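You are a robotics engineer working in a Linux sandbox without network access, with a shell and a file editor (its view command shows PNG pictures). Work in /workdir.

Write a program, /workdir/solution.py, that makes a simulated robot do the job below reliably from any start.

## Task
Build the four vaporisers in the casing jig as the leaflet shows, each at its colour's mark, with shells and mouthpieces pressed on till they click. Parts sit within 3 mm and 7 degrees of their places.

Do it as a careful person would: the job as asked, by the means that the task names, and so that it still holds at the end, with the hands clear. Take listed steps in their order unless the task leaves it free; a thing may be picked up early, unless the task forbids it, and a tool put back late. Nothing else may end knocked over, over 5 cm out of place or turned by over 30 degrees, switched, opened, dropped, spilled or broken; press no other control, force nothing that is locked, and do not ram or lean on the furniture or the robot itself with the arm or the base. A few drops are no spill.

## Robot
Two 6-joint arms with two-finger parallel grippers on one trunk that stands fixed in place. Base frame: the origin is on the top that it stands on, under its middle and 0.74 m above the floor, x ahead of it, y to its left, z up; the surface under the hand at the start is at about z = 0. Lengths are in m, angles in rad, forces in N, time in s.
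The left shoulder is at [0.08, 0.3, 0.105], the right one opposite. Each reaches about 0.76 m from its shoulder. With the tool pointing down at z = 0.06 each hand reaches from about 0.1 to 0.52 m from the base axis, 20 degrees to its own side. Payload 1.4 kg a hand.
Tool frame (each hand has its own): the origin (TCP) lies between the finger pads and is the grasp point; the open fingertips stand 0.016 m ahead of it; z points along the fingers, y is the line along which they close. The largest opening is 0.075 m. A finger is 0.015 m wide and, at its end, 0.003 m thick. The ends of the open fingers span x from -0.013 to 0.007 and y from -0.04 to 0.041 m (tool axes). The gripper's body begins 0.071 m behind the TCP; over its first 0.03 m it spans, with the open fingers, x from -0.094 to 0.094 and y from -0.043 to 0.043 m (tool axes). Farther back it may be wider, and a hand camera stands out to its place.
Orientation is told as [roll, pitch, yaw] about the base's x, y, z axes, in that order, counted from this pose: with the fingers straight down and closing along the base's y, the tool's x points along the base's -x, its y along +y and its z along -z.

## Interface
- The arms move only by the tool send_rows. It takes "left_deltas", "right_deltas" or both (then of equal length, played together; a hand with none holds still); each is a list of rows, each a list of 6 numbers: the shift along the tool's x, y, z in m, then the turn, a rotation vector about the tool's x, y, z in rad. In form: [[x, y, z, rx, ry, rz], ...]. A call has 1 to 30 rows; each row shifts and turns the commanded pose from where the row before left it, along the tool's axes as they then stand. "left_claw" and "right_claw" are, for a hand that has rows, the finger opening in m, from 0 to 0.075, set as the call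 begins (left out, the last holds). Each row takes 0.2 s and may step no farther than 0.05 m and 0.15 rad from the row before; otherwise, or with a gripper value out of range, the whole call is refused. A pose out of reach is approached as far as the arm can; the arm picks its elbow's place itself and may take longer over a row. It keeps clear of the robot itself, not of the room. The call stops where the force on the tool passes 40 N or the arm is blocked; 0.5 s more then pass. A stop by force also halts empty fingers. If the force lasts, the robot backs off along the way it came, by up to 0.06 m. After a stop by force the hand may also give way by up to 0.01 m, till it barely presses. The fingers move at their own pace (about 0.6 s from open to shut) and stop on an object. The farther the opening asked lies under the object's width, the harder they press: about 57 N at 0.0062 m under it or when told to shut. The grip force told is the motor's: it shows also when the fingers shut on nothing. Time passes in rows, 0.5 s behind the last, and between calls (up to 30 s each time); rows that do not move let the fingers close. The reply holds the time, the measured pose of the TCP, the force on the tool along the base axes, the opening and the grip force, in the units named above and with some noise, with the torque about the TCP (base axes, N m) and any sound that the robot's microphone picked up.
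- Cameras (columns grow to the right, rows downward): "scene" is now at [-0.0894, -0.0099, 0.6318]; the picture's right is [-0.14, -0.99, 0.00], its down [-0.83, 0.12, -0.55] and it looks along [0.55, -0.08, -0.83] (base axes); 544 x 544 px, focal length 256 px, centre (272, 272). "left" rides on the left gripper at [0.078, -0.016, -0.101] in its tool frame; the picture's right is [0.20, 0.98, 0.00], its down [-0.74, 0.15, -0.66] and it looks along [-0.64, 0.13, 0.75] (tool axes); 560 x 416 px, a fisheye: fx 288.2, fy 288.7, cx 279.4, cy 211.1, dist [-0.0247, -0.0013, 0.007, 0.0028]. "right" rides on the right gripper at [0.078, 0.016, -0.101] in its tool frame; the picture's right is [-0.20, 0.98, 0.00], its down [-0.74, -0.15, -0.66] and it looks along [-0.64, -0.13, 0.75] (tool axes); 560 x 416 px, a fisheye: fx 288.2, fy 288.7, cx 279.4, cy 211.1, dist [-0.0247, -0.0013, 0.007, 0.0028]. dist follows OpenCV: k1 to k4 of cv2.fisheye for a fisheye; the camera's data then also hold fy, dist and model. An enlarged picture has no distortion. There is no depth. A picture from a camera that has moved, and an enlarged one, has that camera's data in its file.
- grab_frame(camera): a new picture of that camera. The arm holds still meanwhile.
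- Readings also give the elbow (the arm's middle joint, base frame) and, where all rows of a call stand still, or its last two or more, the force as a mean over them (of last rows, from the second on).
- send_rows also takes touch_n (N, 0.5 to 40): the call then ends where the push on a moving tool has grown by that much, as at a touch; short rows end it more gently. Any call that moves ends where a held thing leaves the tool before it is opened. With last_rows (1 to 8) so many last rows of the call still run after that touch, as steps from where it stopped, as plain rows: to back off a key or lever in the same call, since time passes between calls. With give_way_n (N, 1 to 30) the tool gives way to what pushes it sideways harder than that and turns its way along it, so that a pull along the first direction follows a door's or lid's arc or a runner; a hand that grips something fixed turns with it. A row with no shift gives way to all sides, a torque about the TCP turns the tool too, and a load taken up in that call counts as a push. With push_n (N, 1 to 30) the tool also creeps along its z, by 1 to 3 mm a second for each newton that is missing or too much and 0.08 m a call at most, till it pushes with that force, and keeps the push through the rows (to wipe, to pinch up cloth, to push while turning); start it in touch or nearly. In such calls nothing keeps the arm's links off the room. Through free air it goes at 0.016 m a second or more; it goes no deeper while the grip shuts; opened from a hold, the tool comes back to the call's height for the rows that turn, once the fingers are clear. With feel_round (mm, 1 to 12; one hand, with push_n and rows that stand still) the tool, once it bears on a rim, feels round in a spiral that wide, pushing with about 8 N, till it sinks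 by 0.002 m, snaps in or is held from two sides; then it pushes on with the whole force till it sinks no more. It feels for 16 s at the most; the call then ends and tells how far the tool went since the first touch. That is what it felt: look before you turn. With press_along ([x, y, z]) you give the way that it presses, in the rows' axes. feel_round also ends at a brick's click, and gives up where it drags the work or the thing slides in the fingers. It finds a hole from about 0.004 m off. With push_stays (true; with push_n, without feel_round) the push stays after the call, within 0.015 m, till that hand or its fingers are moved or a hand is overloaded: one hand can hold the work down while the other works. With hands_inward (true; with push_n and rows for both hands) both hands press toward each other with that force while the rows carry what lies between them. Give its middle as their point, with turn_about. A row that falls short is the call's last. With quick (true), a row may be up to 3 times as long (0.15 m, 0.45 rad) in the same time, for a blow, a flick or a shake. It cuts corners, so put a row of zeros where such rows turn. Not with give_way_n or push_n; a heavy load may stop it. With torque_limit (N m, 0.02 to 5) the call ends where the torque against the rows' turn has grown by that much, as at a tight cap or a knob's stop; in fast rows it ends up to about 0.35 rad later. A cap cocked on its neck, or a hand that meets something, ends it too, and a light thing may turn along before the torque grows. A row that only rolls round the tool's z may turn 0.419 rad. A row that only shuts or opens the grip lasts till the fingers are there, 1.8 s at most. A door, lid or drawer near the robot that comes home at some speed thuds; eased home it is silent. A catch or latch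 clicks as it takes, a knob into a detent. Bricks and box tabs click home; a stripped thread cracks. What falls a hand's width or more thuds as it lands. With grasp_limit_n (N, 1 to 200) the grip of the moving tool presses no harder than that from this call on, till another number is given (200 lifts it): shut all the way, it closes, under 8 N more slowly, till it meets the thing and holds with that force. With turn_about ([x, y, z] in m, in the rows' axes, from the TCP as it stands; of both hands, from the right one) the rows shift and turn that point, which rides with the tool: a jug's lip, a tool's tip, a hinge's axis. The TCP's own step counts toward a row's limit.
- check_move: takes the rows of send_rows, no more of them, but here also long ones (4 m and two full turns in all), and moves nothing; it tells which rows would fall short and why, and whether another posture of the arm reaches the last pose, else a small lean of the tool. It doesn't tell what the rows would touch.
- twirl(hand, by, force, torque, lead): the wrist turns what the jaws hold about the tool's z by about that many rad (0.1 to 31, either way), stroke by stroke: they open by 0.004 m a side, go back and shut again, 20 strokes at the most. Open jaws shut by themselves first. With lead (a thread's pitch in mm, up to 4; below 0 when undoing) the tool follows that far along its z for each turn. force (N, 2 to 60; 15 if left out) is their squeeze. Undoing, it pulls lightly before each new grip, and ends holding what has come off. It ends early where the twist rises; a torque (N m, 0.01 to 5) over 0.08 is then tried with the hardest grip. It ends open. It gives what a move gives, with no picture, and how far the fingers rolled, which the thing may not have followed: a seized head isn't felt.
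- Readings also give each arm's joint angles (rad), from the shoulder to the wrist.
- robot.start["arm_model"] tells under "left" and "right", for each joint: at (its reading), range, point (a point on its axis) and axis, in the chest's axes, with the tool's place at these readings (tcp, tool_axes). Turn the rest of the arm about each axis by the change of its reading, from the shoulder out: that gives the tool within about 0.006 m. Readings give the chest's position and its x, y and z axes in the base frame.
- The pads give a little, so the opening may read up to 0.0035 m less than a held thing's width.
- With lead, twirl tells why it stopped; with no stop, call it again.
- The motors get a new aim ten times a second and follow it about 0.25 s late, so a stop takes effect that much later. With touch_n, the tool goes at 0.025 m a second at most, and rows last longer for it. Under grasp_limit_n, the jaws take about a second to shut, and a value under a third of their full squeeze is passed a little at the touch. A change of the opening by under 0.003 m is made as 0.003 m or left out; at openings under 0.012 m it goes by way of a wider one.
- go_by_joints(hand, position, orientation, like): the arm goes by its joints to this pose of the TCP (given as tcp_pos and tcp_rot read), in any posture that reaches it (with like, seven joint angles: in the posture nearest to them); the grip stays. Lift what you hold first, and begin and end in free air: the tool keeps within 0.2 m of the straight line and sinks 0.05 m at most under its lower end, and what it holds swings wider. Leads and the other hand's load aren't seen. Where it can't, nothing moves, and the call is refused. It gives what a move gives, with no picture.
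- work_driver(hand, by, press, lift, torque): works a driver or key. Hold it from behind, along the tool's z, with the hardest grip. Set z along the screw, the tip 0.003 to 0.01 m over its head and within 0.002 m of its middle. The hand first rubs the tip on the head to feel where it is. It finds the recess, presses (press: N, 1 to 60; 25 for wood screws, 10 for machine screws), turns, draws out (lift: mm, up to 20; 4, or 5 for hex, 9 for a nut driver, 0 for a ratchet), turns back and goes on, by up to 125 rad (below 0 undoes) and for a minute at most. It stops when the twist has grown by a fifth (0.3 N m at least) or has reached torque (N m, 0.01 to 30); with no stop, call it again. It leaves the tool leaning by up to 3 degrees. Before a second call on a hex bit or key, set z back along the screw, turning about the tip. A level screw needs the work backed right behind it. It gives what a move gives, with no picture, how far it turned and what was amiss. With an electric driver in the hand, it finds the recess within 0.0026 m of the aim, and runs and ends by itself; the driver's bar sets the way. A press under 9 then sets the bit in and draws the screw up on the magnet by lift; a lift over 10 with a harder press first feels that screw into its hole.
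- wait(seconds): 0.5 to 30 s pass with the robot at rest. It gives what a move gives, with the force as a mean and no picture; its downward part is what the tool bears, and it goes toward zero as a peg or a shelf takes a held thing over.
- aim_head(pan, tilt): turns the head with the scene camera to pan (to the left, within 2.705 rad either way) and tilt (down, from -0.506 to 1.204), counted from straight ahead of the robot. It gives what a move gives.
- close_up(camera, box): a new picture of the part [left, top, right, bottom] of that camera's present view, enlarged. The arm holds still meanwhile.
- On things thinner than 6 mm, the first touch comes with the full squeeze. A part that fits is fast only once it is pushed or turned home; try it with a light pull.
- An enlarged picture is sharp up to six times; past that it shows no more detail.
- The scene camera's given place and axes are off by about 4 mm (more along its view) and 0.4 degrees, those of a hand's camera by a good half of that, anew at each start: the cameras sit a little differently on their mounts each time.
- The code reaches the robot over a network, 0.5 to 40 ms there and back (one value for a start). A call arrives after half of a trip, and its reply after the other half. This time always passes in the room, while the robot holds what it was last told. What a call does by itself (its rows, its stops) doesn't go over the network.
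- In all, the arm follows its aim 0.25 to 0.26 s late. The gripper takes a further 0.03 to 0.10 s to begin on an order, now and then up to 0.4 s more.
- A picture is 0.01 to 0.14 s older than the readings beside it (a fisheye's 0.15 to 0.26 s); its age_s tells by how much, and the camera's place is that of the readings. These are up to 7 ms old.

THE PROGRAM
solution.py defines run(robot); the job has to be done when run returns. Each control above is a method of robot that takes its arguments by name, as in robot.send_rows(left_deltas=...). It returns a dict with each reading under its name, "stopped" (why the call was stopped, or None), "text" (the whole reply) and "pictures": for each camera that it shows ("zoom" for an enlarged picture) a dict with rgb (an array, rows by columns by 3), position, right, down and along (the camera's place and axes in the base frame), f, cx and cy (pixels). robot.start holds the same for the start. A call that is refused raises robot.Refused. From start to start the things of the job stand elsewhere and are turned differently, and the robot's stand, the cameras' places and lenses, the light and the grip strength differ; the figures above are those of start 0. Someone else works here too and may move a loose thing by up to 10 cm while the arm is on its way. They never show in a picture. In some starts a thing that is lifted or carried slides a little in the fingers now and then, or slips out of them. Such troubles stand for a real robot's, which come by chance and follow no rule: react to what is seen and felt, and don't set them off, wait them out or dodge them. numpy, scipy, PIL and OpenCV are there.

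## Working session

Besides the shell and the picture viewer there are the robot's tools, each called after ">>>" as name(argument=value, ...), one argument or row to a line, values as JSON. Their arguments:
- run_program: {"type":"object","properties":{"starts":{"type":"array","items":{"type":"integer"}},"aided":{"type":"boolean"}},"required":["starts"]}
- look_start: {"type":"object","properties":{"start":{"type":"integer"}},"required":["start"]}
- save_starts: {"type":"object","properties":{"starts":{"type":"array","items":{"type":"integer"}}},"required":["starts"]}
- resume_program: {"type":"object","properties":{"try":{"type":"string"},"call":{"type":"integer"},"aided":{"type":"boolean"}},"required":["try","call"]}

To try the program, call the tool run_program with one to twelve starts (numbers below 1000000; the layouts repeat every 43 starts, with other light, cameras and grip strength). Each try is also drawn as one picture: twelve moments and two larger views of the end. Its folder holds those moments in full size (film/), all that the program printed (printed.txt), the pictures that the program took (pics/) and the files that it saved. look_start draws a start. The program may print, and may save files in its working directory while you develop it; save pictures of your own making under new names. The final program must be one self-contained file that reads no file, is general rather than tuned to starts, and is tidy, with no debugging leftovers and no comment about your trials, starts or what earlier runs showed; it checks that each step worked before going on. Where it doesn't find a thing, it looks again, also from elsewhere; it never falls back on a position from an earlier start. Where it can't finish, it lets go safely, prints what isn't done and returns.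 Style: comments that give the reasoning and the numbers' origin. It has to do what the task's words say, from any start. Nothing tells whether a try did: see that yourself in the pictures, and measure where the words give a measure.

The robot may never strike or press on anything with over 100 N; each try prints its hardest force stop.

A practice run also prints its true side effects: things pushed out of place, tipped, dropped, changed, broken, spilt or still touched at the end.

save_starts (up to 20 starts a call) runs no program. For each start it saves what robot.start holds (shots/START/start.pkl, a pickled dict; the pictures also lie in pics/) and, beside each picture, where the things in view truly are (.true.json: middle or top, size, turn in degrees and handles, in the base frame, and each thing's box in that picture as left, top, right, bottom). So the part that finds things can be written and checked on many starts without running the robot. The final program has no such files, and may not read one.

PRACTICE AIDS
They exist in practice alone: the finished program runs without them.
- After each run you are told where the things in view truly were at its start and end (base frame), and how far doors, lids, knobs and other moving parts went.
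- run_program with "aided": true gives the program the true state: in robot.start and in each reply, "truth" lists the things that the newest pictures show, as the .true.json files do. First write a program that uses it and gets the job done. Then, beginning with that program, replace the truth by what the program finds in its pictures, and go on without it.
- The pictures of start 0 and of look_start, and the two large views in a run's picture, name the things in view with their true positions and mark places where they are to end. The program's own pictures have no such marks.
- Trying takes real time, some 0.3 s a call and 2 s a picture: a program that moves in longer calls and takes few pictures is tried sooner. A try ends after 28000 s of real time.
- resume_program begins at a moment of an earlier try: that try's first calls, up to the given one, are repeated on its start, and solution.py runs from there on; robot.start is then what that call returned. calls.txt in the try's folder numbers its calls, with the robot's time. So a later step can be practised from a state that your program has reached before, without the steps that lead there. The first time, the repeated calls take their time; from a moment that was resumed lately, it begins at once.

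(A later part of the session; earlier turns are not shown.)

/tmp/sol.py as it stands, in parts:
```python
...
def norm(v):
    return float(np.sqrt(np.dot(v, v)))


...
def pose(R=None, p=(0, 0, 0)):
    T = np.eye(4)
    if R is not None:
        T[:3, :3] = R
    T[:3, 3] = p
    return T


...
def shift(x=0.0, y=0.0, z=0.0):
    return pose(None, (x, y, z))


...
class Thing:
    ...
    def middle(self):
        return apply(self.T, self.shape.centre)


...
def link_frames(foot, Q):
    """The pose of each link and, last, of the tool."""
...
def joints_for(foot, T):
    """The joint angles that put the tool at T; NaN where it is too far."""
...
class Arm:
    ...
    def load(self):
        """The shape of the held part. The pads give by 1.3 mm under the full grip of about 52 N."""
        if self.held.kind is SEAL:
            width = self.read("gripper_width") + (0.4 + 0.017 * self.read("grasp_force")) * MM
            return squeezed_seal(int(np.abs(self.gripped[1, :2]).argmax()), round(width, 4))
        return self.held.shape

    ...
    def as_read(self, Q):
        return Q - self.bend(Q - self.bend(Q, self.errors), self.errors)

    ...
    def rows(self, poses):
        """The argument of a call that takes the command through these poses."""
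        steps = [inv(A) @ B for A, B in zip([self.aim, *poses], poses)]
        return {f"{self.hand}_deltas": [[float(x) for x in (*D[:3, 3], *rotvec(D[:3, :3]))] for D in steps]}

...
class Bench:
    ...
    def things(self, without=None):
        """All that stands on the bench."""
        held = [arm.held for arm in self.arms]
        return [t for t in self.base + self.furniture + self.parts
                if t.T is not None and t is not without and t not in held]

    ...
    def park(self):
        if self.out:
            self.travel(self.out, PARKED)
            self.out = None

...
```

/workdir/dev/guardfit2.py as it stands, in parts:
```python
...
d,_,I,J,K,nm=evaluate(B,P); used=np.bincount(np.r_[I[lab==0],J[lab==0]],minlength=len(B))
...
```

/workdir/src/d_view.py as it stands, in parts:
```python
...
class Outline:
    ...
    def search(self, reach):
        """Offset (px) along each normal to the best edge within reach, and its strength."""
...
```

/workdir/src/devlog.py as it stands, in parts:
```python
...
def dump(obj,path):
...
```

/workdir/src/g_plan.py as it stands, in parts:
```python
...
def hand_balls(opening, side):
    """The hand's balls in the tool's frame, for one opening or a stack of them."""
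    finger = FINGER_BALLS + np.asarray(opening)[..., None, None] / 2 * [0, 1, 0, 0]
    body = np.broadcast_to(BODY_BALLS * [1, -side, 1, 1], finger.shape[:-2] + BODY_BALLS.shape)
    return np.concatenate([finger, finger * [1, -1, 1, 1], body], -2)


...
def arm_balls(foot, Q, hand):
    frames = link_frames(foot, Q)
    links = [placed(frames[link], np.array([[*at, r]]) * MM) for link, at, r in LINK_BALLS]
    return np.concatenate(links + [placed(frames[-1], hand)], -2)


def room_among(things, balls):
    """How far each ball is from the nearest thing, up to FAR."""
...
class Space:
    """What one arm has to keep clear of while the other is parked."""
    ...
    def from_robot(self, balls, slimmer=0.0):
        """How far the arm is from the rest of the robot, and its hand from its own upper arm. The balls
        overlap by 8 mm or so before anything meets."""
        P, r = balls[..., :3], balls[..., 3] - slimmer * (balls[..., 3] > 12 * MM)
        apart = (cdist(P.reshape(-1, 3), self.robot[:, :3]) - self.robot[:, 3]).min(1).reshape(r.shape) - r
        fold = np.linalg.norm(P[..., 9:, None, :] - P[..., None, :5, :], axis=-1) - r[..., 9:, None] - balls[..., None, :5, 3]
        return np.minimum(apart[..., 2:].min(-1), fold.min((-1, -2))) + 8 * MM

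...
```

View /tmp/m.png

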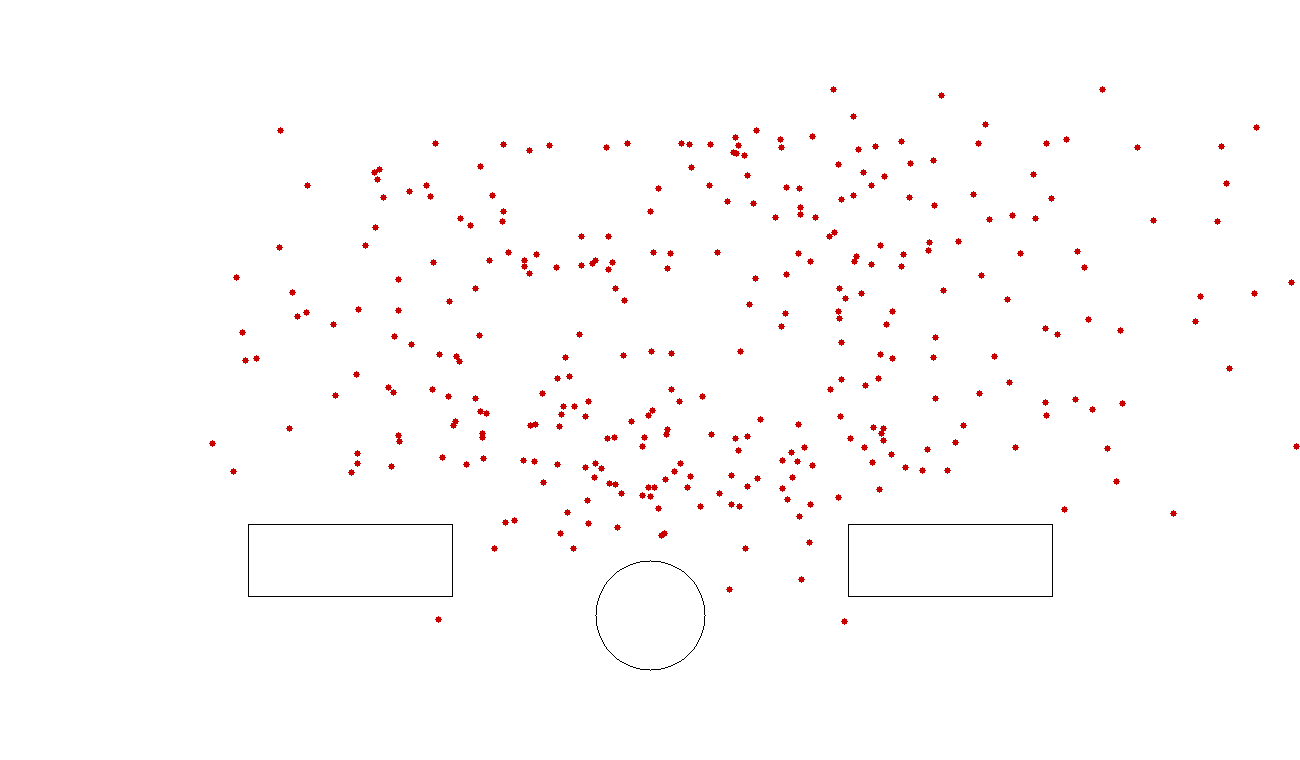

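```bash
cd /workdir; cat > dev/exp_oracle.py <<'E'
from j_job import *
import pickle,time,f_arm
def run(job):
    robot=job.robot; job.park()
    part=next(p for p in job.parts if p.name==dev.CFG['PART'] and p.T is not None and p.middle[0]<0.03)
    out=[]; lo=np.array([-2.6,-1.5,KINK+0.1,-1.55,-1.5,-2.08]); hi=np.array([3.12,2.0,3.05,1.55,1.5,2.08])
    for arm in job.arms:
        arm.barred=np.zeros((0,6)); S=Space(arm,job.arms[arm is job.arms[0]],job.things(part)); start=arm.posture; C=[]
        for az,lean,side in itertools.product(np.arange(0,360,10),np.arange(-72,73,8),(0,-15,15,-30,30)):
            R=rz(az*DEG)@ry(lean*DEG)@rx(side*DEG)@DOWN
            T=pose(R,part.middle*[1,1,0]+(0,0,0.007 if side==0 else 0.015))@shift(z=-TIP)
            Q=joints_for(arm.foot,T); q=arm.as_read(Q)
            if not ((q>lo)&(q<hi)).all(): continue
            hand=hand_balls(0.042 if side==0 else 0.0,arm.side); B=arm_balls(arm.foot,Q,hand)
            m=[room_among(S.things,B[2:]).min(),room_among(FEET,B[2:]).min(),S.from_robot(B),S.from_robot(arm_balls(arm.read_foot,q,hand),5*MM),(B[5:,2]-B[5:,3]).min()]
            if m[4]<0.001 or m[1]<-0.012 or m[2]<-0.025: continue
            C.append((az,lean,side,Q,m))
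        print(arm.hand,len(C))
        for az,lean,side,Q,m in C:
            up=Q.copy(); up[1:]=PARKED[1:]; mid=Q+[0,-0.25,-0.1,0,0,0]
            W=np.vstack([np.linspace(start,up,7)[1:],np.linspace(up,mid,8)[1:],np.linspace(mid,Q,6)[1:]])
            try: text=robot.check_move(**arm.rows(link_frames(arm.read_foot,arm.as_read(W))[-1]))['text']
            except robot.Refused as e: text='REFUSED '+str(e)
            out.append((arm.hand,az,lean,side,Q,m,text))
        pickle.dump(out,open('oracle.pkl','wb'))
E
cat > dev/cfg.py <<'E'
LIMIT=1500
DROPS={}
RESUME='022_start11/ck0145.pkl'
EXPERIMENT='exp_oracle'
PART='blue end cap'
E
cmp solution.py dev/stub.py; python3 - <<'E'
import pickle
s=pickle.load(open('/workdir/shots/11/start.pkl','rb'))
for h in('left','right'): print([j['range'] for j in s['arm_model'][h]['joints']] if 'joints' in s['arm_model'][h] else s['arm_model'][h])
E
sed -n 140,148p runs/022_start11/calls.txt | cut -c1-150
```

```text
{'at': [0.00367, 0.43459, 0.0, 1.26885, 1.44234, 1.56573, 0.00593], 'range': [[-2.58309, 3.01942], [-1.53589, 2.05949], [0.0, 0.0], [0.03491, 3.05433], [-1.53589, 1.53589], [0.03491, 3.10669], [-2.05949, 2.05949]], 'point': [[0.06, 0.3, -0.0409], [0.08, 0.2999, 0.0], [0.08, 0.2999, 0.0], [0.1912, 0.2995, 0.2395], [0.4419, 0.2986, 0.2665], [0.4811, 0.2985, 0.1924], [0.4415, 0.2984, 0.1572]], 'axis': [[0.0, 0.0, -1.0], [0.0036, 1.0, 0.0], [0.0, 0.0, 0.0], [0.0036, 1.0, 0.0], [0.0036, 1.0, 0.0], [1.0, -0.0036, -0.0042], [0.0042, 0.0051, 1.0]], 'slides': [False, False, False, False, False, False, False], 'tcp': [0.3969, 0.2977, 0.0264], 'tool_axes': [[-1.0, -0.0023, 0.0042], [-0.0024, 1.0, -0.0051], [-0.0042, -0.0051, -1.0]]}
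{'at': [0.00384, 0.43371, 0.0, 1.27182, 1.43885, 1.56818, 0.00593], 'range': [[-2.58309, 3.01942], [-1.53589, 2.05949], [0.0, 0.0], [0.03491, 3.05433], [-1.53589, 1.53589], [0.03491, 3.10669], [-2.05949, 2.05949]], 'point': [[0.06, -0.3, -0.0409], [0.08, -0.2999, 0.0], [0.08, -0.2999, 0.0], [0.191, -0.2995, 0.2396], [0.4418, -0.2985, 0.2661], [0.4811, -0.2984, 0.192], [0.4415, -0.2984, 0.1568]], 'axis': [[0.0, 0.0, 1.0], [-0.0039, 1.0, 0.0], [0.0, 0.0, 0.0], [-0.0039, 1.0, 0.0], [-0.0039, 1.0, 0.0], [-1.0, -0.0039, 0.0027], [-0.0027, 0.0027, -1.0]], 'slides': [False, False, False, False, False, False, False], 'tcp': [0.3971, -0.298, 0.026], 'tool_axes': [[-1.0, 0.002, 0.0027], [0.002, 1.0, 0.0027], [-0.0027, 0.0027, -1.0]]}
140 303.0 s close_up
141 303.0 s close_up
142 303.0 s close_up
143 304.6 s check_move
144 308.7 s send_rows
145 308.7 s close_up
146 331.6 s check_move
147 335.7 s send_rows
148 345.2 s check_move
```

>>> resume_program(
  try="022_start11",
  call=145,
)

```text
start 11: the program ran to its end; ended at 328 s after 845 calls; force stops 0; side effects: none; picture: runs/023_start11/film.png
truly, at the start (base frame, m): red end cap middle [0.153, 0.065, 0.009], turned -164.0 degrees; padded core middle [0.31, 0.252, 0.04], turned -91.0 degrees; top seal middle [0.097, 0.062, 0.007], turned 79.0 degrees; yellow end cap middle [0.432, -0.008, 0.009], turned 30.0 degrees; padded core middle [0.378, -0.279, 0.04], turned -88.0 degrees; top seal middle [0.286, -0.407, 0.007], turned -67.0 degrees; blue end cap middle [0.001, 0.212, 0.009], turned -103.0 degrees; padded core middle [0.104, -0.149, 0.04], turned -117.0 degrees; top seal middle [0.133, 0.002, 0.007], turned -163.0 degrees; purple end cap middle [0.182, -0.085, 0.009], turned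 51.0 degrees; padded core middle [0.18, -0.233, 0.04], turned 6.0 degrees; top seal middle [0.114, -0.05, 0.007], turned 136.0 degrees; red shell middle [0.395, 0.18, 0.012], turned -26.0 degrees; red mouthpiece middle [0.435, -0.221, 0.01], turned 114.0 degrees; yellow shell middle [0.199, 0.195, 0.012], turned -5.0 degrees; yellow mouthpiece middle [0.327, -0.211, 0.01], turned 55.0 degrees
truly, at the end (base frame, m): red end cap middle [0.253, 0.083, 0.015], turned 90.0 degrees; padded core middle [0.31, 0.252, 0.04], turned -91.0 degrees; top seal middle [0.097, 0.062, 0.007], turned 79.0 degrees; yellow end cap middle [0.253, 0.021, 0.015], turned 90.0 degrees; padded core middle [0.378, -0.279, 0.04], turned -88.0 degrees; top seal middle [0.286, -0.407, 0.007], turned -67.0 degrees; blue end cap middle [0.001, 0.212, 0.009], turned -103.0 degrees; padded core middle [0.104, -0.149, 0.04], turned -117.0 degrees; top seal middle [0.133, 0.002, 0.007], turned -163.0 degrees; purple end cap middle [0.253, -0.103, 0.015], turned 90.0 degrees; padded core middle [0.18, -0.233, 0.04], turned 6.0 degrees; top seal middle [0.114, -0.05, 0.007], turned 136.0 degrees; red shell middle [0.395, 0.18, 0.012], turned -26.0 degrees; red mouthpiece middle [0.435, -0.221, 0.01], turned 114.0 degrees; yellow shell middle [0.199, 0.195, 0.012], turned -5.0 degrees; yellow mouthpiece middle [0.327, -0.211, 0.01], turned 55.0 degrees
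left 546
right 297
```

```bash
cd /workdir; cat > dev/oracle.py <<'E'
import pickle,re,sys,numpy as np,collections
np.set_printoptions(precision=2,suppress=True,linewidth=200)
O=pickle.load(open(sys.argv[1],'rb'))
def ok(t): return 'short' not in t and not t.startswith('REF')
c=collections.Counter((o[0],re.sub(r'[-\d\.,]+','',o[6])[:150]) for o in O)
for k,v in c.most_common(12): print(v,k)
for hand in('left','right'):
  for flat in (True,False):
    G=[o for o in O if o[0]==hand and ok(o[6]) and (o[3]==0)==flat]; G.sort(key=lambda o:-min(o[5][:3]))
    print(hand,flat,len(G))
    for o in G[:int(sys.argv[2])]: print('  az %3d lean %3d side %3d'%o[1:4],o[4],'things %.0f feet %.0f robot %.0f guard %.0f floor %.0f'%tuple(1e3*x for x in o[5]))
for hand in('left','right'):
  g=np.array([(o[5][3]*1e3,ok(o[6])) for o in O if o[0]==hand])
  print(hand,[(a,int(((g[:,0]>=a)&(g[:,0]<a+5)).sum()),round(g[(g[:,0]>=a)&(g[:,0]<a+5),1].mean(),2)) for a in range(-15,25,5) if ((g[:,0]>=a)&(g[:,0]<a+5)).any()])
E
python3 dev/oracle.py runs/023_start11/oracle.pkl 14; sed -i 's/lo=np.array(\[-2.6,/lo=np.array([-3.0,/; s/hi=np.array(\[3.12,/hi=np.array([3.0,/' dev/exp_oracle.py
```

```text
127 ('left', "left hand would fall short: row    (row : the arm would meet the robot's body; short by  m and  rad; no clear posture reaches the last pose from here)")
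121 ('right', "right hand would fall short: row   (row : the arm would meet the robot's body; short by  m and  rad; no clear posture reaches the last pose from here)")
96 ('left', "left hand would fall short: row     (row : the arm would meet the robot's body; short by  m and  rad; no clear posture reaches the last pose from here")
73 ('left', "left hand would fall short: row   (row : the arm would meet the robot's body; short by  m and  rad; no clear posture reaches the last pose from here)")
65 ('left', "left hand would fall short: row      (row : the arm would meet the robot's body; short by  m and  rad; no clear posture reaches the last pose from her")
52 ('left', "left hand would fall short: row       (row : the arm would meet the robot's body; short by  m and  rad; no clear posture reaches the last pose from he")
43 ('right', "right hand would fall short: row          (row : the arm would meet the robot's body; short by  m and  rad; no clear posture reaches the last pose fro")
27 ('left', "left hand would fall short: row  (row : the arm would meet the robot's body; short by  m and  rad; no clear posture reaches the last pose from here)")
25 ('left', 'left hand would fall short: row              (row : joint  at its end ( is at the shoulder); short by  m and  rad; no clear posture reaches the last p')
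24 ('left', "left hand would fall short: row            (row : the arm would meet the robot's body; short by  m and  rad; no clear posture reaches the last pose fr")
24 ('right', 'right hand would fall short: row       (row : the arm would meet the other arm; short by  m and  rad; no clear posture reaches the last pose from here')
23 ('right', "right hand would fall short: row  (row : the arm would meet the robot's body; short by  m and  rad; no clear posture reaches the last pose from here)")
left True 4
  az 220 lean  32 side   0 [-2.28  0.21  2.28  1.19 -0.08  0.14] things 8 feet 8 robot 7 guard 3 floor 2
  az 190 lean  32 side   0 [-2.58  0.14  2.36  1.15 -0.2   0.34] things 18 feet 18 robot 6 guard 3 floor 2
  az 210 lean  32 side   0 [-2.38  0.2   2.3   1.18 -0.13  0.21] things 11 feet 11 robot 5 guard 8 floor 2
  az 200 lean  32 side   0 [-2.48  0.17  2.33  1.17 -0.17  0.27] things 14 feet 14 robot 5 guard 6 floor 2
left False 5
  az 200 lean  40 side -15 [-2.31  0.38  2.18  1.31 -0.05  0.36] things 22 feet 22 robot 25 guard 2 floor 2
  az 220 lean  40 side  15 [-2.48  0.34  2.23  1.27 -0.24 -0.03] things 23 feet 23 robot 16 guard 2 floor 2
  az 230 lean  32 side  30 [-2.57  0.29  2.27  1.25 -0.35 -0.27] things 23 feet 23 robot 11 guard 2 floor 8
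  az 210 lean  40 side  15 [-2.59  0.31  2.26  1.25 -0.28  0.02] things 22 feet 22 robot 8 guard 3 floor 2
  az 220 lean  32 side  15 [-2.48  0.19  2.3   1.21 -0.24 -0.03] things 22 feet 22 robot 2 guard 1 floor 10
right True 0
right False 17
  az 190 lean  -8 side -15 [ 1.7   0.73  1.19  0.95 -0.16 -1.58] things 18 feet 10 robot 9 guard 8 floor 14
  az 210 lean   0 side -15 [ 1.71  0.69  1.29  0.91 -0.11 -1.94] things 19 feet 8 robot 13 guard 10 floor 14
  az 200 lean  -8 side -30 [ 1.66  0.51  1.65  0.48 -0.26 -1.72] things 17 feet 7 robot 17 guard 9 floor 13
  az 200 lean   0 side -15 [ 1.74  0.7   1.26  0.91 -0.06 -1.75] things 19 feet 11 robot 6 guard 10 floor 14
  az 200 lean  -8 side -15 [ 1.68  0.73  1.19  0.98 -0.2  -1.77] things 18 feet 6 robot 7 guard 8 floor 14
  az 190 lean  -8 side -30 [ 1.7   0.51  1.66  0.43 -0.15 -1.53] things 18 feet 8 robot 4 guard 9 floor 13
  az 210 lean  -8 side -15 [ 1.66  0.75  1.17  1.03 -0.24 -1.96] things 18 feet 2 robot 6 guard 8 floor 14
  az 200 lean   0 side -30 [ 1.72  0.5   1.7   0.42 -0.11 -1.74] things 18 feet 12 robot -0 guard 10 floor 14
  az 190 lean   0 side -15 [ 1.75  0.73  1.21  0.92 -0.01 -1.56] things 19 feet 16 robot -1 guard 9 floor 14
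  az 210 lean   8 side -15 [ 1.76  0.64  1.4   0.8   0.03 -1.93] things 20 feet 14 robot -6 guard 10 floor 13
  az 180 lean  -8 side -30 [ 1.74  0.53  1.64  0.42 -0.05 -1.35] things 19 feet 12 robot -7 guard 9 floor 13
  az 200 lean   8 side -15 [ 1.79  0.69  1.32  0.84  0.09 -1.73] things 20 feet 19 robot -7 guard 9 floor 13
  az 180 lean   0 side -15 [ 1.77  0.77  1.14  0.96  0.04 -1.38] things 20 feet 20 robot -9 guard 9 floor 14
  az 190 lean   0 side -30 [ 1.76  0.52  1.67  0.42 -0.01 -1.56] things 19 feet 17 robot -13 guard 6 floor 14
left [(-15, 72, np.float64(0.0)), (-10, 66, np.float64(0.0)), (-5, 136, np.float64(0.0)), (0, 149, np.float64(0.05)), (5, 4, np.float64(0.5)), (10, 1, np.float64(0.0))]
right [(-15, 31, np.float64(0.0)), (-10, 47, np.float64(0.0)), (-5, 71, np.float64(0.01)), (0, 73, np.float64(0.03)), (5, 55, np.float64(0.24)), (10, 12, np.float64(0.08))]
```

>>> resume_program(
  try="022_start11",
  call=145,
)

```text
start 11: the program ran to its end; ended at 330 s after 957 calls; force stops 0; side effects: none; picture: runs/024_start11/film.png
truly, at the start (base frame, m): red end cap middle [0.153, 0.065, 0.009], turned -164.0 degrees; padded core middle [0.31, 0.252, 0.04], turned -91.0 degrees; top seal middle [0.097, 0.062, 0.007], turned 79.0 degrees; yellow end cap middle [0.432, -0.008, 0.009], turned 30.0 degrees; padded core middle [0.378, -0.279, 0.04], turned -88.0 degrees; top seal middle [0.286, -0.407, 0.007], turned -67.0 degrees; blue end cap middle [0.001, 0.212, 0.009], turned -103.0 degrees; padded core middle [0.104, -0.149, 0.04], turned -117.0 degrees; top seal middle [0.133, 0.002, 0.007], turned -163.0 degrees; purple end cap middle [0.182, -0.085, 0.009], turned 51.0 degrees; padded core middle [0.18,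 -0.233, 0.04], turned 6.0 degrees; top seal middle [0.114, -0.05, 0.007], turned 136.0 degrees; red shell middle [0.395, 0.18, 0.012], turned -26.0 degrees; red mouthpiece middle [0.435, -0.221, 0.01], turned 114.0 degrees; yellow shell middle [0.199, 0.195, 0.012], turned -5.0 degrees; yellow mouthpiece middle [0.327, -0.211, 0.01], turned 55.0 degrees
truly, at the end (base frame, m): red end cap middle [0.253, 0.083, 0.015], turned 90.0 degrees; padded core middle [0.31, 0.252, 0.04], turned -91.0 degrees; top seal middle [0.097, 0.062, 0.007], turned 79.0 degrees; yellow end cap middle [0.253, 0.021, 0.015], turned 90.0 degrees; padded core middle [0.378, -0.279, 0.04], turned -88.0 degrees; top seal middle [0.286, -0.407, 0.007], turned -67.0 degrees; blue end cap middle [0.001, 0.212, 0.009], turned -103.0 degrees; padded core middle [0.104, -0.149, 0.04], turned -117.0 degrees; top seal middle [0.133, 0.002, 0.007], turned -163.0 degrees; purple end cap middle [0.253, -0.103, 0.015], turned 90.0 degrees; padded core middle [0.18, -0.233, 0.04], turned 6.0 degrees; top seal middle [0.114, -0.05, 0.007], turned 136.0 degrees; red shell middle [0.395, 0.18, 0.012], turned -26.0 degrees; red mouthpiece middle [0.435, -0.221, 0.01], turned 114.0 degrees; yellow shell middle [0.199, 0.195, 0.012], turned -5.0 degrees; yellow mouthpiece middle [0.327, -0.211, 0.01], turned 55.0 degrees
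left 658
right 297
```

```bash
cd /workdir; python3 dev/oracle.py runs/024_start11/oracle.pkl 22 | sed -n '13,58p'; python3 - <<'E'
import pickle,numpy as np
O=pickle.load(open('/workdir/runs/024_start11/oracle.pkl','rb'))
ok=lambda t:'short' not in t
for side in (0,-15,15):
  print('side',side)
  for lean in range(-32,73,8):
    row={o[1]:('O' if ok(o[6]) else '.') for o in O if o[0]=='left' and o[2]==lean and o[3]==side}
    if row: print('%4d'%lean,''.join(row.get(a,' ') for a in range(0,360,10)))
E
```

```text
left True 4
  az 220 lean  32 side   0 [-2.28  0.21  2.28  1.19 -0.08  0.14] things 8 feet 8 robot 7 guard 3 floor 2
  az 190 lean  32 side   0 [-2.58  0.14  2.36  1.15 -0.2   0.34] things 18 feet 18 robot 6 guard 3 floor 2
  az 210 lean  32 side   0 [-2.38  0.2   2.3   1.18 -0.13  0.21] things 11 feet 11 robot 5 guard 8 floor 2
  az 200 lean  32 side   0 [-2.48  0.17  2.33  1.17 -0.17  0.27] things 14 feet 14 robot 5 guard 6 floor 2
left False 6
  az 200 lean  40 side -15 [-2.31  0.38  2.18  1.31 -0.05  0.36] things 22 feet 22 robot 25 guard 2 floor 2
  az 220 lean  40 side  15 [-2.48  0.34  2.23  1.27 -0.24 -0.03] things 23 feet 23 robot 16 guard 2 floor 2
  az 230 lean  32 side  30 [-2.57  0.29  2.27  1.25 -0.35 -0.27] things 23 feet 23 robot 11 guard 2 floor 8
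  az 210 lean  40 side  15 [-2.59  0.31  2.26  1.25 -0.28  0.02] things 22 feet 22 robot 8 guard 3 floor 2
  az 220 lean  32 side  15 [-2.48  0.19  2.3   1.21 -0.24 -0.03] things 22 feet 22 robot 2 guard 1 floor 10
  az 200 lean  40 side  15 [-2.69  0.27  2.31  1.22 -0.33  0.08] things 22 feet 22 robot 1 guard 3 floor 2
right True 0
right False 18
  az 210 lean   0 side -30 [ 1.67  0.49  1.7   0.45 -0.22 -1.94] things 18 feet 9 robot 12 guard 10 floor 14
  az 190 lean  -8 side -15 [ 1.7   0.73  1.19  0.95 -0.16 -1.58] things 18 feet 10 robot 9 guard 8 floor 14
  az 210 lean   0 side -15 [ 1.71  0.69  1.29  0.91 -0.11 -1.94] things 19 feet 8 robot 13 guard 10 floor 14
  az 200 lean  -8 side -30 [ 1.66  0.51  1.65  0.48 -0.26 -1.72] things 17 feet 7 robot 17 guard 9 floor 13
  az 200 lean   0 side -15 [ 1.74  0.7   1.26  0.91 -0.06 -1.75] things 19 feet 11 robot 6 guard 10 floor 14
  az 200 lean  -8 side -15 [ 1.68  0.73  1.19  0.98 -0.2  -1.77] things 18 feet 6 robot 7 guard 8 floor 14
  az 190 lean  -8 side -30 [ 1.7   0.51  1.66  0.43 -0.15 -1.53] things 18 feet 8 robot 4 guard 9 floor 13
  az 210 lean  -8 side -15 [ 1.66  0.75  1.17  1.03 -0.24 -1.96] things 18 feet 2 robot 6 guard 8 floor 14
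  az 200 lean   0 side -30 [ 1.72  0.5   1.7   0.42 -0.11 -1.74] things 18 feet 12 robot -0 guard 10 floor 14
  az 190 lean   0 side -15 [ 1.75  0.73  1.21  0.92 -0.01 -1.56] things 19 feet 16 robot -1 guard 9 floor 14
  az 210 lean   8 side -15 [ 1.76  0.64  1.4   0.8   0.03 -1.93] things 20 feet 14 robot -6 guard 10 floor 13
  az 180 lean  -8 side -30 [ 1.74  0.53  1.64  0.42 -0.05 -1.35] things 19 feet 12 robot -7 guard 9 floor 13
  az 200 lean   8 side -15 [ 1.79  0.69  1.32  0.84  0.09 -1.73] things 20 feet 19 robot -7 guard 9 floor 13
  az 180 lean   0 side -15 [ 1.77  0.77  1.14  0.96  0.04 -1.38] things 20 feet 20 robot -9 guard 9 floor 14
  az 190 lean   0 side -30 [ 1.76  0.52  1.67  0.42 -0.01 -1.56] things 19 feet 17 robot -13 guard 6 floor 14
  az 200 lean   8 side -30 [ 1.77  0.49  1.75  0.35  0.03 -1.77] things 19 feet 16 robot -16 guard 2 floor 13
  az 190 lean   8 side -15 [ 1.81  0.74  1.22  0.91  0.14 -1.55] things 20 feet 20 robot -17 guard 2 floor 13
  az 180 lean   0 side -30 [ 1.79  0.55  1.61  0.45  0.1  -1.38] things 20 feet 20 robot -24 guard -5 floor 14
left [(-15, 83, np.float64(0.0)), (-10, 86, np.float64(0.0)), (-5, 146, np.float64(0.0)), (0, 178, np.float64(0.04)), (5, 27, np.float64(0.07))]
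right [(-15, 31, np.float64(0.0)), (-10, 47, np.float64(0.0)), (-5, 71, np.float64(0.01)), (0, 73, np.float64(0.03)), (5, 55, np.float64(0.24)), (10, 12, np.float64(0.17))]
side 0
 -32                   ..          ...   
 -24                  ....       ....... 
 -16                .......             .
  -8             .........     ...       
   0             ..........   .....      
   8             ..........   ...        
  16              ................       
  24                ...............      
  32             .  ....OOOO..    ..     
side -15
 -32                 ......              
 -24               .........             
 -16             ...........     ..      
  -8            ............     ...     
   0           .............     ....    
   8           ..............   .....    
  16            ....................     
  24              ............ .....     
  32           .   .........    ....     
  40           ..  ......O...   ....     
side 15
 -32                          .........  
 -24                          ...........
 -16 .                  .     ...........
  -8 ...               ..    ............
   0                  ...    ............
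   8                 ...    .............
  16                  ..    .............
  24               .  ...................
  32               .   ....O....    .....
  40              ...  ..OOO....    .... 
```

```bash
cd /workdir; export OMP_NUM_THREADS=1 OPENBLAS_NUM_THREADS=1; cat > /tmp/bind.py <<'E'
import sys,pickle,re,collections; sys.path[:0]=['/workdir/src','/workdir/dev']
import devlog as dev
from j_job import *
job=dev.load('/workdir/runs/022_start11/ck0145.pkl')[0]
O=pickle.load(open('/workdir/runs/024_start11/oracle.pkl','rb'))
nL=len(LINK_BALLS); nF=len(FINGER_BALLS)
def name(i): return 'L%d'%i if i<nL else 'F%d'%((i-nL)%nF) if i<nL+2*nF else 'B%d'%(i-nL-2*nF)
for arm in job.arms:
    S=Space(arm,job.arms[arm is job.arms[0]],[]); c=collections.defaultdict(list)
    for h,az,lean,side,Q,m,t in O:
        if h!=arm.hand or m[3]<0: continue
        B=arm_balls(arm.read_foot,arm.as_read(Q),hand_balls(0.042 if side==0 else 0.0,arm.side)); r=B[:,3]-5*MM*(B[:,3]>12*MM)
        D=cdist(B[:,:3],S.robot[:,:3])-S.robot[:,3]-r[:,None]; D[:2]=1
        F=cdist(B[:,:3],B[:5,:3])-r[:,None]-B[:5,3]; F[:9]=1
        i,j=np.unravel_index(D.argmin(),D.shape); k,l=np.unravel_index(F.argmin(),F.shape)
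        mm=re.search(r'short: row ([\d, ]+) \(row \d+: ([^;]*); short by ([\d.]+)',t)
        key=(name(i),'R%d'%j) if D.min()<F.min() else (name(k),'L%d'%l)
        c[key].append((round(m[3]*1e3),round((F.min()+8*MM)*1e3),mm and mm[1].split(',')[0],mm and mm[3]))
    print(arm.hand)
    for k,v in c.items(): print(k,len(v),'ok',sum(x[2] is None for x in v),sorted(v,key=lambda x:-x[0])[:7])
E
python3 /tmp/bind.py; cat dev/reachmap.py; cat dev/guardfit2.py
```

```text
left
('F4', 'R0') 6 ok 0 [(4, 6, '16', '0.007'), (3, 6, '16', '0.004'), (2, 12, '17', '0.011'), (1, 40, '16', '0.005'), (1, 41, '16', '0.005'), (1, 44, '9', '0.016')]
('B2', 'L0') 2 ok 0 [(6, 6, '17', '0.01'), (5, 5, '16', '0.007')]
('F0', 'R0') 13 ok 0 [(8, 20, '17', '0.007'), (6, 20, '17', '0.008'), (5, 19, '17', '0.01'), (4, 20, '17', '0.012'), (4, 18, '17', '0.012'), (4, 30, '17', '0.009'), (3, 31, '17', '0.012')]
('F1', 'R0') 2 ok 0 [(9, 21, '17', '0.005'), (5, 20, '17', '0.009')]
('F18', 'R0') 15 ok 0 [(3, 6, '16', '0.005'), (2, 11, '16', '0.007'), (2, 9, '16', '0.006'), (2, 13, '16', '0.004'), (2, 43, '10', '0.062'), (2, 36, '16', '0.012'), (1, 19, '16', '0.009')]
('F2', 'R0') 8 ok 0 [(5, 28, '17', '0.011'), (5, 29, '17', '0.01'), (4, 29, '17', '0.013'), (4, 23, '17', '0.012'), (3, 28, '17', '0.014'), (3, 34, '16', '0.003'), (3, 39, '16', '0.005')]
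('B5', 'L0') 2 ok 0 [(4, 4, '17', '0.014'), (4, 4, '17', '0.011')]
('F3', 'R0') 15 ok 0 [(9, 34, '17', '0.003'), (8, 34, '17', '0.005'), (8, 44, '17', '0.004'), (7, 31, '17', '0.006'), (7, 42, '17', '0.006'), (6, 31, '17', '0.009'), (6, 42, '17', '0.009')]
('F8', 'R0') 10 ok 0 [(7, 16, '17', '0.009'), (6, 11, '17', '0.01'), (4, 35, '17', '0.013'), (4, 15, '17', '0.013'), (3, 40, '16', '0.005'), (3, 42, '16', '0.003'), (3, 22, '17', '0.014')]
('F13', 'R0') 9 ok 0 [(5, 15, '17', '0.012'), (4, 7, '17', '0.013'), (3, 14, '17', '0.013'), (3, 40, '9', '0.034'), (3, 20, '17', '0.014'), (3, 15, '17', '0.014'), (2, 43, '8', '0.007')]
('F46', 'R0') 82 ok 10 [(8, 33, '17', '0.005'), (8, 11, None, None), (7, 28, '17', '0.007'), (7, 44, '17', '0.004'), (6, 51, '17', '0.004'), (6, 11, None, None), (5, 24, '17', '0.009')]
('F47', 'R0') 20 ok 0 [(4, 22, '17', '0.012'), (3, 28, '17', '0.011'), (2, 43, '9', '0.054'), (2, 45, '16', '0.005'), (2, 7, '18', '0.012'), (2, 5, '18', '0.01'), (2, 7, '18', '0.004')]
('F23', 'R0') 1 ok 0 [(0, 4, '17', '0.006')]
('B12', 'L1') 2 ok 0 [(3, 3, '17', '0.005'), (2, 2, '17', '0.007')]
('B6', 'L0') 2 ok 0 [(3, 3, '17', '0.012'), (1, 1, '17', '0.011')]
('F17', 'R0') 4 ok 0 [(1, 3, '16', '0.008'), (1, 11, '16', '0.01'), (1, 19, '16', '0.011'), (1, 29, '16', '0.011')]
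('F10', 'R0') 2 ok 0 [(2, 4, '16', '0.004'), (1, 7, '16', '0.007')]
('F16', 'R0') 4 ok 0 [(1, 27, '16', '0.012'), (1, 34, '16', '0.013'), (0, 13, '16', '0.009'), (0, 19, '16', '0.011')]
('L9', 'R13') 1 ok 0 [(1, 48, '9', '0.035')]
('F9', 'R0') 1 ok 0 [(1, 11, '16', '0.005')]
('F21', 'R0') 2 ok 0 [(1, 42, '15', '0.005'), (1, 48, '15', '0.007')]
('F22', 'R0') 1 ok 0 [(2, 52, '15', '0.007')]
('F45', 'R0') 1 ok 0 [(1, 43, '17', '0.012')]
right
('F19', 'R0') 24 ok 0 [(7, 187, '9', '0.008'), (5, 211, '9', '0.003'), (5, 182, '10', '0.054'), (5, 188, '9', '0.005'), (4, 208, '10', '0.051'), (4, 179, '10', '0.042'), (4, 195, '10', '0.032')]
('F14', 'R0') 6 ok 0 [(6, 187, '9', '0.004'), (6, 204, '10', '0.054'), (6, 212, '9', '0.005'), (5, 199, '10', '0.045'), (5, 183, '10', '0.011'), (1, 197, '10', '0.038')]
('L8', 'R14') 13 ok 3 [(10, 196, '17', '0.007'), (9, 200, '18', '0.035'), (9, 184, '17', '0.004'), (9, 200, None, None), (8, 192, '9', '0.012'), (6, 187, '18', '0.036'), (6, 184, None, None)]
('B12', 'R6') 4 ok 0 [(7, 182, '17', '0.008'), (5, 171, '17', '0.011'), (3, 174, '17', '0.015'), (0, 164, '17', '0.013')]
('F24', 'R0') 6 ok 0 [(4, 178, '10', '0.048'), (3, 182, '17', '0.012'), (3, 174, '10', '0.035'), (3, 170, '17', '0.009'), (0, 192, '17', '0.011'), (0, 182, '10', '0.04')]
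('L7', 'R15') 2 ok 1 [(5, 205, '11', '0.043'), (2, 204, None, None)]
('L7', 'R14') 8 ok 0 [(8, 220, '13', '0.05'), (7, 211, '13', '0.022'), (6, 206, '13', '0.033'), (3, 186, '13', '0.051'), (3, 211, '13', '0.017'), (3, 217, '9', '0.008'), (2, 216, '13', '0.04')]
('F25', 'R0') 3 ok 0 [(4, 166, '17', '0.012'), (2, 184, '17', '0.013'), (1, 195, '17', '0.013')]
('L11', 'R27') 17 ok 2 [(9, 210, '13', '0.013'), (9, 208, '18', '0.034'), (8, 212, '13', '0.024'), (8, 206, '18', '0.02'), (8, 206, None, None), (8, 206, None, None), (5, 209, '13', '0.014')]
('F31', 'R0') 2 ok 0 [(1, 178, '17', '0.015'), (0, 188, '17', '0.013')]
('F9', 'R0') 1 ok 0 [(12, 207, '13', '0.009')]
('F10', 'R0') 1 ok 0 [(13, 193, '17', '0.007')]
('F11', 'R0') 1 ok 0 [(13, 204, '17', '0.005')]
('L9', 'R12') 3 ok 0 [(9, 178, '17', '0.008'), (8, 171, '17', '0.009'), (5, 179, '17', '0.005')]
('F17', 'R0') 1 ok 0 [(12, 181, '17', '0.008')]
('F18', 'R0') 5 ok 0 [(12, 191, '17', '0.008'), (12, 201, '17', '0.005'), (11, 200, '17', '0.007'), (11, 177, '17', '0.005'), (10, 182, '17', '0.004')]
('F28', 'R0') 23 ok 0 [(10, 190, '17', '0.007'), (10, 171, '17', '0.007'), (9, 172, '17', '0.009'), (9, 181, '17', '0.009'), (9, 199, '17', '0.007'), (8, 177, '17', '0.005'), (7, 190, '17', '0.008')]
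('F33', 'R0') 4 ok 0 [(4, 174, '17', '0.011'), (2, 185, '17', '0.008'), (2, 176, '17', '0.007'), (1, 195, '17', '0.007')]
('F23', 'R0') 5 ok 2 [(9, 185, None, None), (8, 182, '17', '0.004'), (8, 184, '18', '0.033'), (8, 206, None, None), (8, 187, '17', '0.004')]
('F47', 'R0') 10 ok 9 [(10, 185, '18', '0.035'), (10, 203, None, None), (10, 182, None, None), (10, 201, None, None), (10, 182, None, None), (10, 197, None, None), (9, 186, None, None)]
('L11', 'R26') 1 ok 0 [(2, 209, '18', '0.019')]
"""cheapest pick of an upright part over the bench near the robot (worst heading)"""
import sys,glob,time; sys.path[:0]=['/workdir/src','/workdir/dev']
import devlog as dev
from j_job import *
job=dev.load(sorted(glob.glob('/workdir/runs/018_start0/ck*.pkl'))[0])[0]
for a in job.arms: a.barred=np.zeros((0,6))
kind=eval(sys.argv[1]); R=eval(sys.argv[2]) if len(sys.argv)>2 else np.eye(3); part=Part(kind,RED)
ys=np.arange(0,-0.46,-0.04)
print('     ',' '.join('%7.2f'%y for y in ys))
for x in np.arange(0.18,-0.03,-0.04):
    row=[]
    for y in ys:
        if np.hypot(x-0.06,y+0.3)<0.085 or np.hypot(x,y)<0.08: row.append('   .   '); continue
        c=[]
        for yaw in (0,45,90,135):
            part.T=resting(part.shape,rz(yaw*DEG)@R,np.array([x,y]),0.003*(0.024<x<0.094 and y<-0.2))
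            P=Planner(job.arms,job.base+[job.jig],part,job.zone); c.append(min(P.picks[a][0].min() for a in job.arms))
        row.append('%3.1f/%3.1f'%(min(c),max(c)))
    print('%5.2f'%x,' '.join(row))
import sys; sys.path[:0]=['/workdir/dev','/workdir/src']
from guardfit import *
B=[]; cols=[]; sds=[]
def add(balls,ties,name,mir=0,sd=8):
    """balls: (frame,x,y,z,r); ties: list of per-ball (4,) weights"""
    i0=len(B)
    for b in balls: B.append((*b,1,mir,name))
    for t in ties: cols.append((i0,np.array(t,float).reshape(len(balls),4))); sds.append(sd*MM)
E4=np.eye(4)
def one(b,name,axes=(0,2,3),mir=0,sd=8): add([b],[E4[a] for a in axes],name,mir,sd)
def pair(b,name,sd=8): add([b,(b[0],b[1],-b[2],b[3],b[4])],[[E4[0]]*2,[E4[1],-E4[1]],[E4[2]]*2,[E4[3]]*2],name,0,sd)
ys=np.linspace(-1,1,7)
add([(0,0,70*y,-68,42) for y in ys],[[E4[0]]*7,[E4[1]*y for y in ys],[E4[2]]*7,[E4[3]]*7],'plate')
one((0,0,0,-45,46),'foot',(2,3)); pair((1,16,8,-3,48),'turret')
for z in (45,100,155,210): one((2,0,0,z,42),'L1')
one((3,0,0,0,52),'L2');one((3,-55,0,20,46),'L2');one((3,-60,0,90,40),'L2');one((3,-60,0,165,36),'L2')
one((4,-4,0,5,45),'L3'); one((4,-62,0,74,30),'L3'); one((4,-50,0,35,25),'L3'); one((5,0,0,-3,28),'L4')
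pair((7,-75,24,-74,20),'body'); pair((7,-45,24,-82,18),'body'); pair((7,-10,26,-72,18),'body')
one((7,-74,0,-97,20),'body');one((7,-13,0,-92,20),'body');one((7,-44,0,-116,30),'body');
for b in ((20,4,-109,10),(45,9,-110,10),(66,13,-110,10),(85,10,-110,12),(85,26,-110,12)): one((7,*b),'body',(0,1,2,3),1)
for sg in (1,-1): B+=[(7,b[0]/MM,sg*(b[1]/MM+20),b[2]/MM,b[3]/MM,0,0,'finger') for b in FINGER_BALLS[[0,3,9,13,19,23,24,26,28,29,31,33,34,36,38,39,41,43,44,48]]]
one((16,2,0,21,53),'pole')
zs=np.arange(65,620,35); add([(16,22-0.335*z,0,z,28) for z in zs],[[E4[0]]*len(zs),[E4[0]*(z-250)/300 for z in zs],[E4[3]]*len(zs)],'pole')
one((16,-100,0,650,90),'pole')
P0=np.array([b[1:5] for b in B])*MM
A=np.zeros((len(B),4,len(cols)))
for k,(i0,t) in enumerate(cols): A[i0:i0+len(t),:,k]=t
A=A.reshape(-1,len(cols)); x=np.zeros(len(cols)); prior=1/np.array(sds)**2
for it in range(40):
    P=P0+(A@x).reshape(P0.shape); r,Jac,*_=evaluate(B,P); act=(lab==0)|((lab==1)&(r<0))|((lab==-1)&(r>0))
    w=act/(0.002**2+r**2*0.2)*np.where(r>0,1.5,1); Jac=Jac@A
    x+=np.linalg.solve(Jac.T@(Jac*w[:,None])+np.diag(prior)+np.eye(len(x))*1e4,-(Jac.T@(w*r)+prior*x))
report(B,P)
d,_,I,J,K,nm=evaluate(B,P); used=np.bincount(np.r_[I[lab==0],J[lab==0]],minlength=len(B))
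for b,p,u in zip(B,P,used):
    if b[5]: print(b[7],b[0],np.array(b[1:5]).round(),(p/MM).round(),u)
```

```bash
cd /workdir; export OMP_NUM_THREADS=1 OPENBLAS_NUM_THREADS=1; cat > /tmp/bind2.py <<'E'
import sys,pickle,re,collections; sys.path[:0]=['/workdir/src','/workdir/dev']
import devlog as dev
from j_job import *
job=dev.load('/workdir/runs/022_start11/ck0145.pkl')[0]
O=pickle.load(open('/workdir/runs/024_start11/oracle.pkl','rb'))
nL=len(LINK_BALLS); nF=len(FINGER_BALLS)
def box(P,h=0.068):
    d=np.abs(P-[0.06,0.3,h/2])-[0.036,0.102,h/2]; return np.linalg.norm(np.maximum(d,0),axis=-1)+np.minimum(d.max(-1),0)
for arm in job.arms:
    rows=[]
    for h,az,lean,side,Q,m,t in O:
        if h!=arm.hand: continue
        q=arm.as_read(Q); T=link_frames(arm.read_foot,q)[-1]
        S=Space(arm,job.arms[arm is job.arms[0]],[]); S.robot=S.robot[6:]
        out=[]
        for op in (0.0,0.014,0.04,0.075):
            B=arm_balls(arm.read_foot,q,hand_balls(op,arm.side)); d=box(B[:,:3])-B[:,3]; out.append(d[nL:nL+2*nF].min())
        other=S.from_robot(B,5*MM)
        mm=re.search(r'short: row ([\d, ]+) \(row \d+: ([^;]*); short by ([\d.]+)',t)
        if other>0.008: rows.append((out[2],out,other,mm and mm[1].split(',')[0],mm and mm[3],az,lean,side,T[:3,3]))
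    print(arm.hand,arm.opening,len(rows))
    for r in sorted(rows,key=lambda r:-r[0])[:34]: print((np.array(r[1])*1e3).round(),round(r[2]*1e3),*r[3:8],(r[8]*1e3).round())
E
python3 /tmp/bind2.py
```

```text
left 0.038 169
[-0. -2.  7. 12.] 10 None None 210 40 15 [  8. 205.  37.]
[-1. -3.  6. 12.] 35 18 0.005 190 40 -15 [ 10. 202.  37.]
[-0. -3.  6. 18.] 15 None None 220 40 15 [  9. 204.  37.]
[-1. -4.  5. 18.] 32 None None 200 40 -15 [ 11. 202.  37.]
[-2. -5.  5. 10.] 11 None None 200 32 0 [ 12. 206.  29.]
[-1. -3.  4.  9.] 30 18 0.007 180 32 -30 [ 12. 201.  36.]
[-2. -4.  4.  9.] 33 18 0.007 190 32 -15 [ 12. 204.  37.]
[-2. -6.  4. 17.] 11 None None 210 32 0 [ 13. 205.  29.]
[-2. -5.  4. 15.] 31 18 0.003 200 32 -15 [ 13. 204.  37.]
[-2. -4.  4. 14.] 27 8 0.017 190 32 -30 [ 13. 201.  36.]
[-0. -3.  3. 17.] 11 None None 230 32 30 [  9. 206.  37.]
[-0. -1.  3.  5.] 32 18 0.008 180 40 -15 [  9. 203.  37.]
[-3. -6.  3. 13.] 27 18 0.006 200 24 -15 [ 16. 206.  36.]
[-3. -5.  3.  7.] 27 18 0.01 190 24 -15 [ 15. 205.  36.]
[-2. -5.  2. 11.] 12 8 0.058 190 24 -30 [ 15. 203.  36.]
[-2. -4.  2.  5.] 27 18 0.011 180 24 -30 [ 14. 203.  36.]
[-0. -4.  2. 15.] 20 18 0.003 230 40 15 [ 10. 204.  37.]
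[-4. -6.  2. 12.] 23 18 0.008 200 16 -15 [ 18. 207.  35.]
[-1. -5.  1. 15.] 26 8 0.018 210 40 -15 [ 12. 202.  37.]
[-4. -5.  1.  5.] 20 18 0.013 190 16 -15 [ 17. 207.  36.]
[-1. -2.  1.  3.] 27 18 0.01 170 32 -30 [ 10. 202.  36.]
[-2. -2.  1.  3.] 13 None None 190 32 0 [ 12. 206.  29.]
[-2. -2.  1.  3.] 27 18 0.011 180 32 -15 [ 12. 204.  37.]
[-4. -6.  0. 11.] 18 18 0.01 200 8 -15 [ 19. 209.  34.]
[-4. -5.  0.  4.] 12 17 0.004 190 8 -15 [ 19. 209.  34.]
[-2. -6.  0. 14.] 11 None None 220 32 0 [ 14. 205.  29.]
[-1. -6.  0. 13.] 12 18 0.006 230 32 15 [ 12. 206.  37.]
[-3. -4.  0.  2.] 23 17 0.004 180 16 -30 [ 16. 204.  36.]
[-2. -6.  0. 14.] 15 9 0.067 210 32 -15 [ 14. 204.  36.]
[ 0. -4. -0. 12.] 23 18 0.005 240 32 30 [  9. 206.  37.]
[ 0. -0. -0. -1.] 27 18 0.011 170 40 -15 [  8. 204.  37.]
[-5. -6. -1.  9.] 9 18 0.014 200 0 -15 [ 21. 211.  33.]
[-3. -7. -1. 13.] 13 8 0.035 210 24 -15 [ 16. 206.  36.]
[-3. -4. -1.  3.] 10 10 0.043 190 0 -30 [ 20. 208.  34.]
right 0.014 123
[8. 7. 9. 9.] 10 None None 180 0 -15 [  9. 206.  38.]
[ 4.  5.  9. 12.] 8 None None 190 -8 -15 [ 11. 206.  37.]
[ 7.  6.  8. 16.] 18 None None 190 0 -15 [  9. 206.  37.]
[3. 3. 6. 9.] 23 None None 190 -8 -30 [ 11. 203.  34.]
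[4. 5. 6. 6.] 8 18 0.02 180 -8 -15 [ 11. 206.  37.]
[5. 5. 6. 5.] 12 None None 180 -8 -30 [ 10. 203.  34.]
[ 1.  3.  5. 14.] 32 None None 200 -8 -30 [ 12. 204.  33.]
[ 6.  5.  5. 20.] 24 None None 200 0 -15 [  9. 206.  37.]
[ 8.  5.  4. 19.] 9 None None 200 8 -15 [  8. 206.  37.]
[ 6.  5.  3. 16.] 19 None None 200 0 -30 [ 10. 203.  34.]
[5. 4. 3. 0.] 9 18 0.034 170 -8 -15 [ 10. 206.  37.]
[-2.  0.  3. 17.] 8 None None 210 -8 -15 [ 11. 207.  36.]
[-1.  1.  2. 14.] 34 17 0.004 210 -8 -30 [ 13. 204.  33.]
[-6. -3.  2. 12.] 24 17 0.007 210 -16 -30 [ 14. 205.  33.]
[-7. -5.  2. 15.] 9 10 0.032 30 -32 15 [  5. 200.  33.]
[-8. -5.  2. 14.] 16 10 0.028 20 -24 30 [  7. 199.  31.]
[ 3.  3.  2. 16.] 23 None None 210 0 -15 [ 10. 206.  36.]
[-4. -2.  2. 14.] 12 10 0.042 20 -32 30 [  5. 199.  30.]
[ 8.  5.  1. 15.] 12 None None 210 8 -15 [  8. 205.  36.]
[-7. -5.  1. 11.] 21 10 0.044 10 -24 30 [  5. 199.  31.]
[-5. -3.  1.  7.] 24 18 0.027 200 -16 -30 [ 13. 204.  33.]
[ 3.  3.  1. 12.] 31 None None 210 0 -30 [ 11. 204.  33.]
[ 5.  3.  0. -6.] 9 13 0.013 160 -8 -15 [ 10. 205.  38.]
[-4. -4. -0.  7.] 10 9 0.004 0 -24 30 [  4. 200.  31.]
[-3. -3. -0.  3.] 24 18 0.028 190 -16 -30 [ 13. 204.  33.]
[ 6.  4. -1. 11.] 9 17 0.008 210 8 -30 [ 10. 203.  33.]
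[-1. -2. -1. -2.] 24 18 0.033 180 -16 -30 [ 12. 203.  33.]
[ 2. -1. -1. -4.] 17 18 0.035 170 -16 -30 [ 11. 202.  33.]
[-9. -6. -2. 10.] 12 17 0.009 30 -24 30 [  8. 199.  30.]
[-4. -4. -2. -1.] 9 9 0.005 350 -24 15 [  2. 203.  36.]
[-7. -8. -2.  9.] 12 10 0.017 40 -32 15 [  6. 200.  33.]
[-6. -5. -2.  8.] 18 10 0.023 30 -32 30 [  7. 199.  30.]
[  6.   3.  -3. -11.] 8 13 0.024 150 -8 -15 [  9. 205.  38.]
[-11.  -9.  -4.   6.] 14 17 0.006 210 -24 -30 [ 15. 206.  33.]
```

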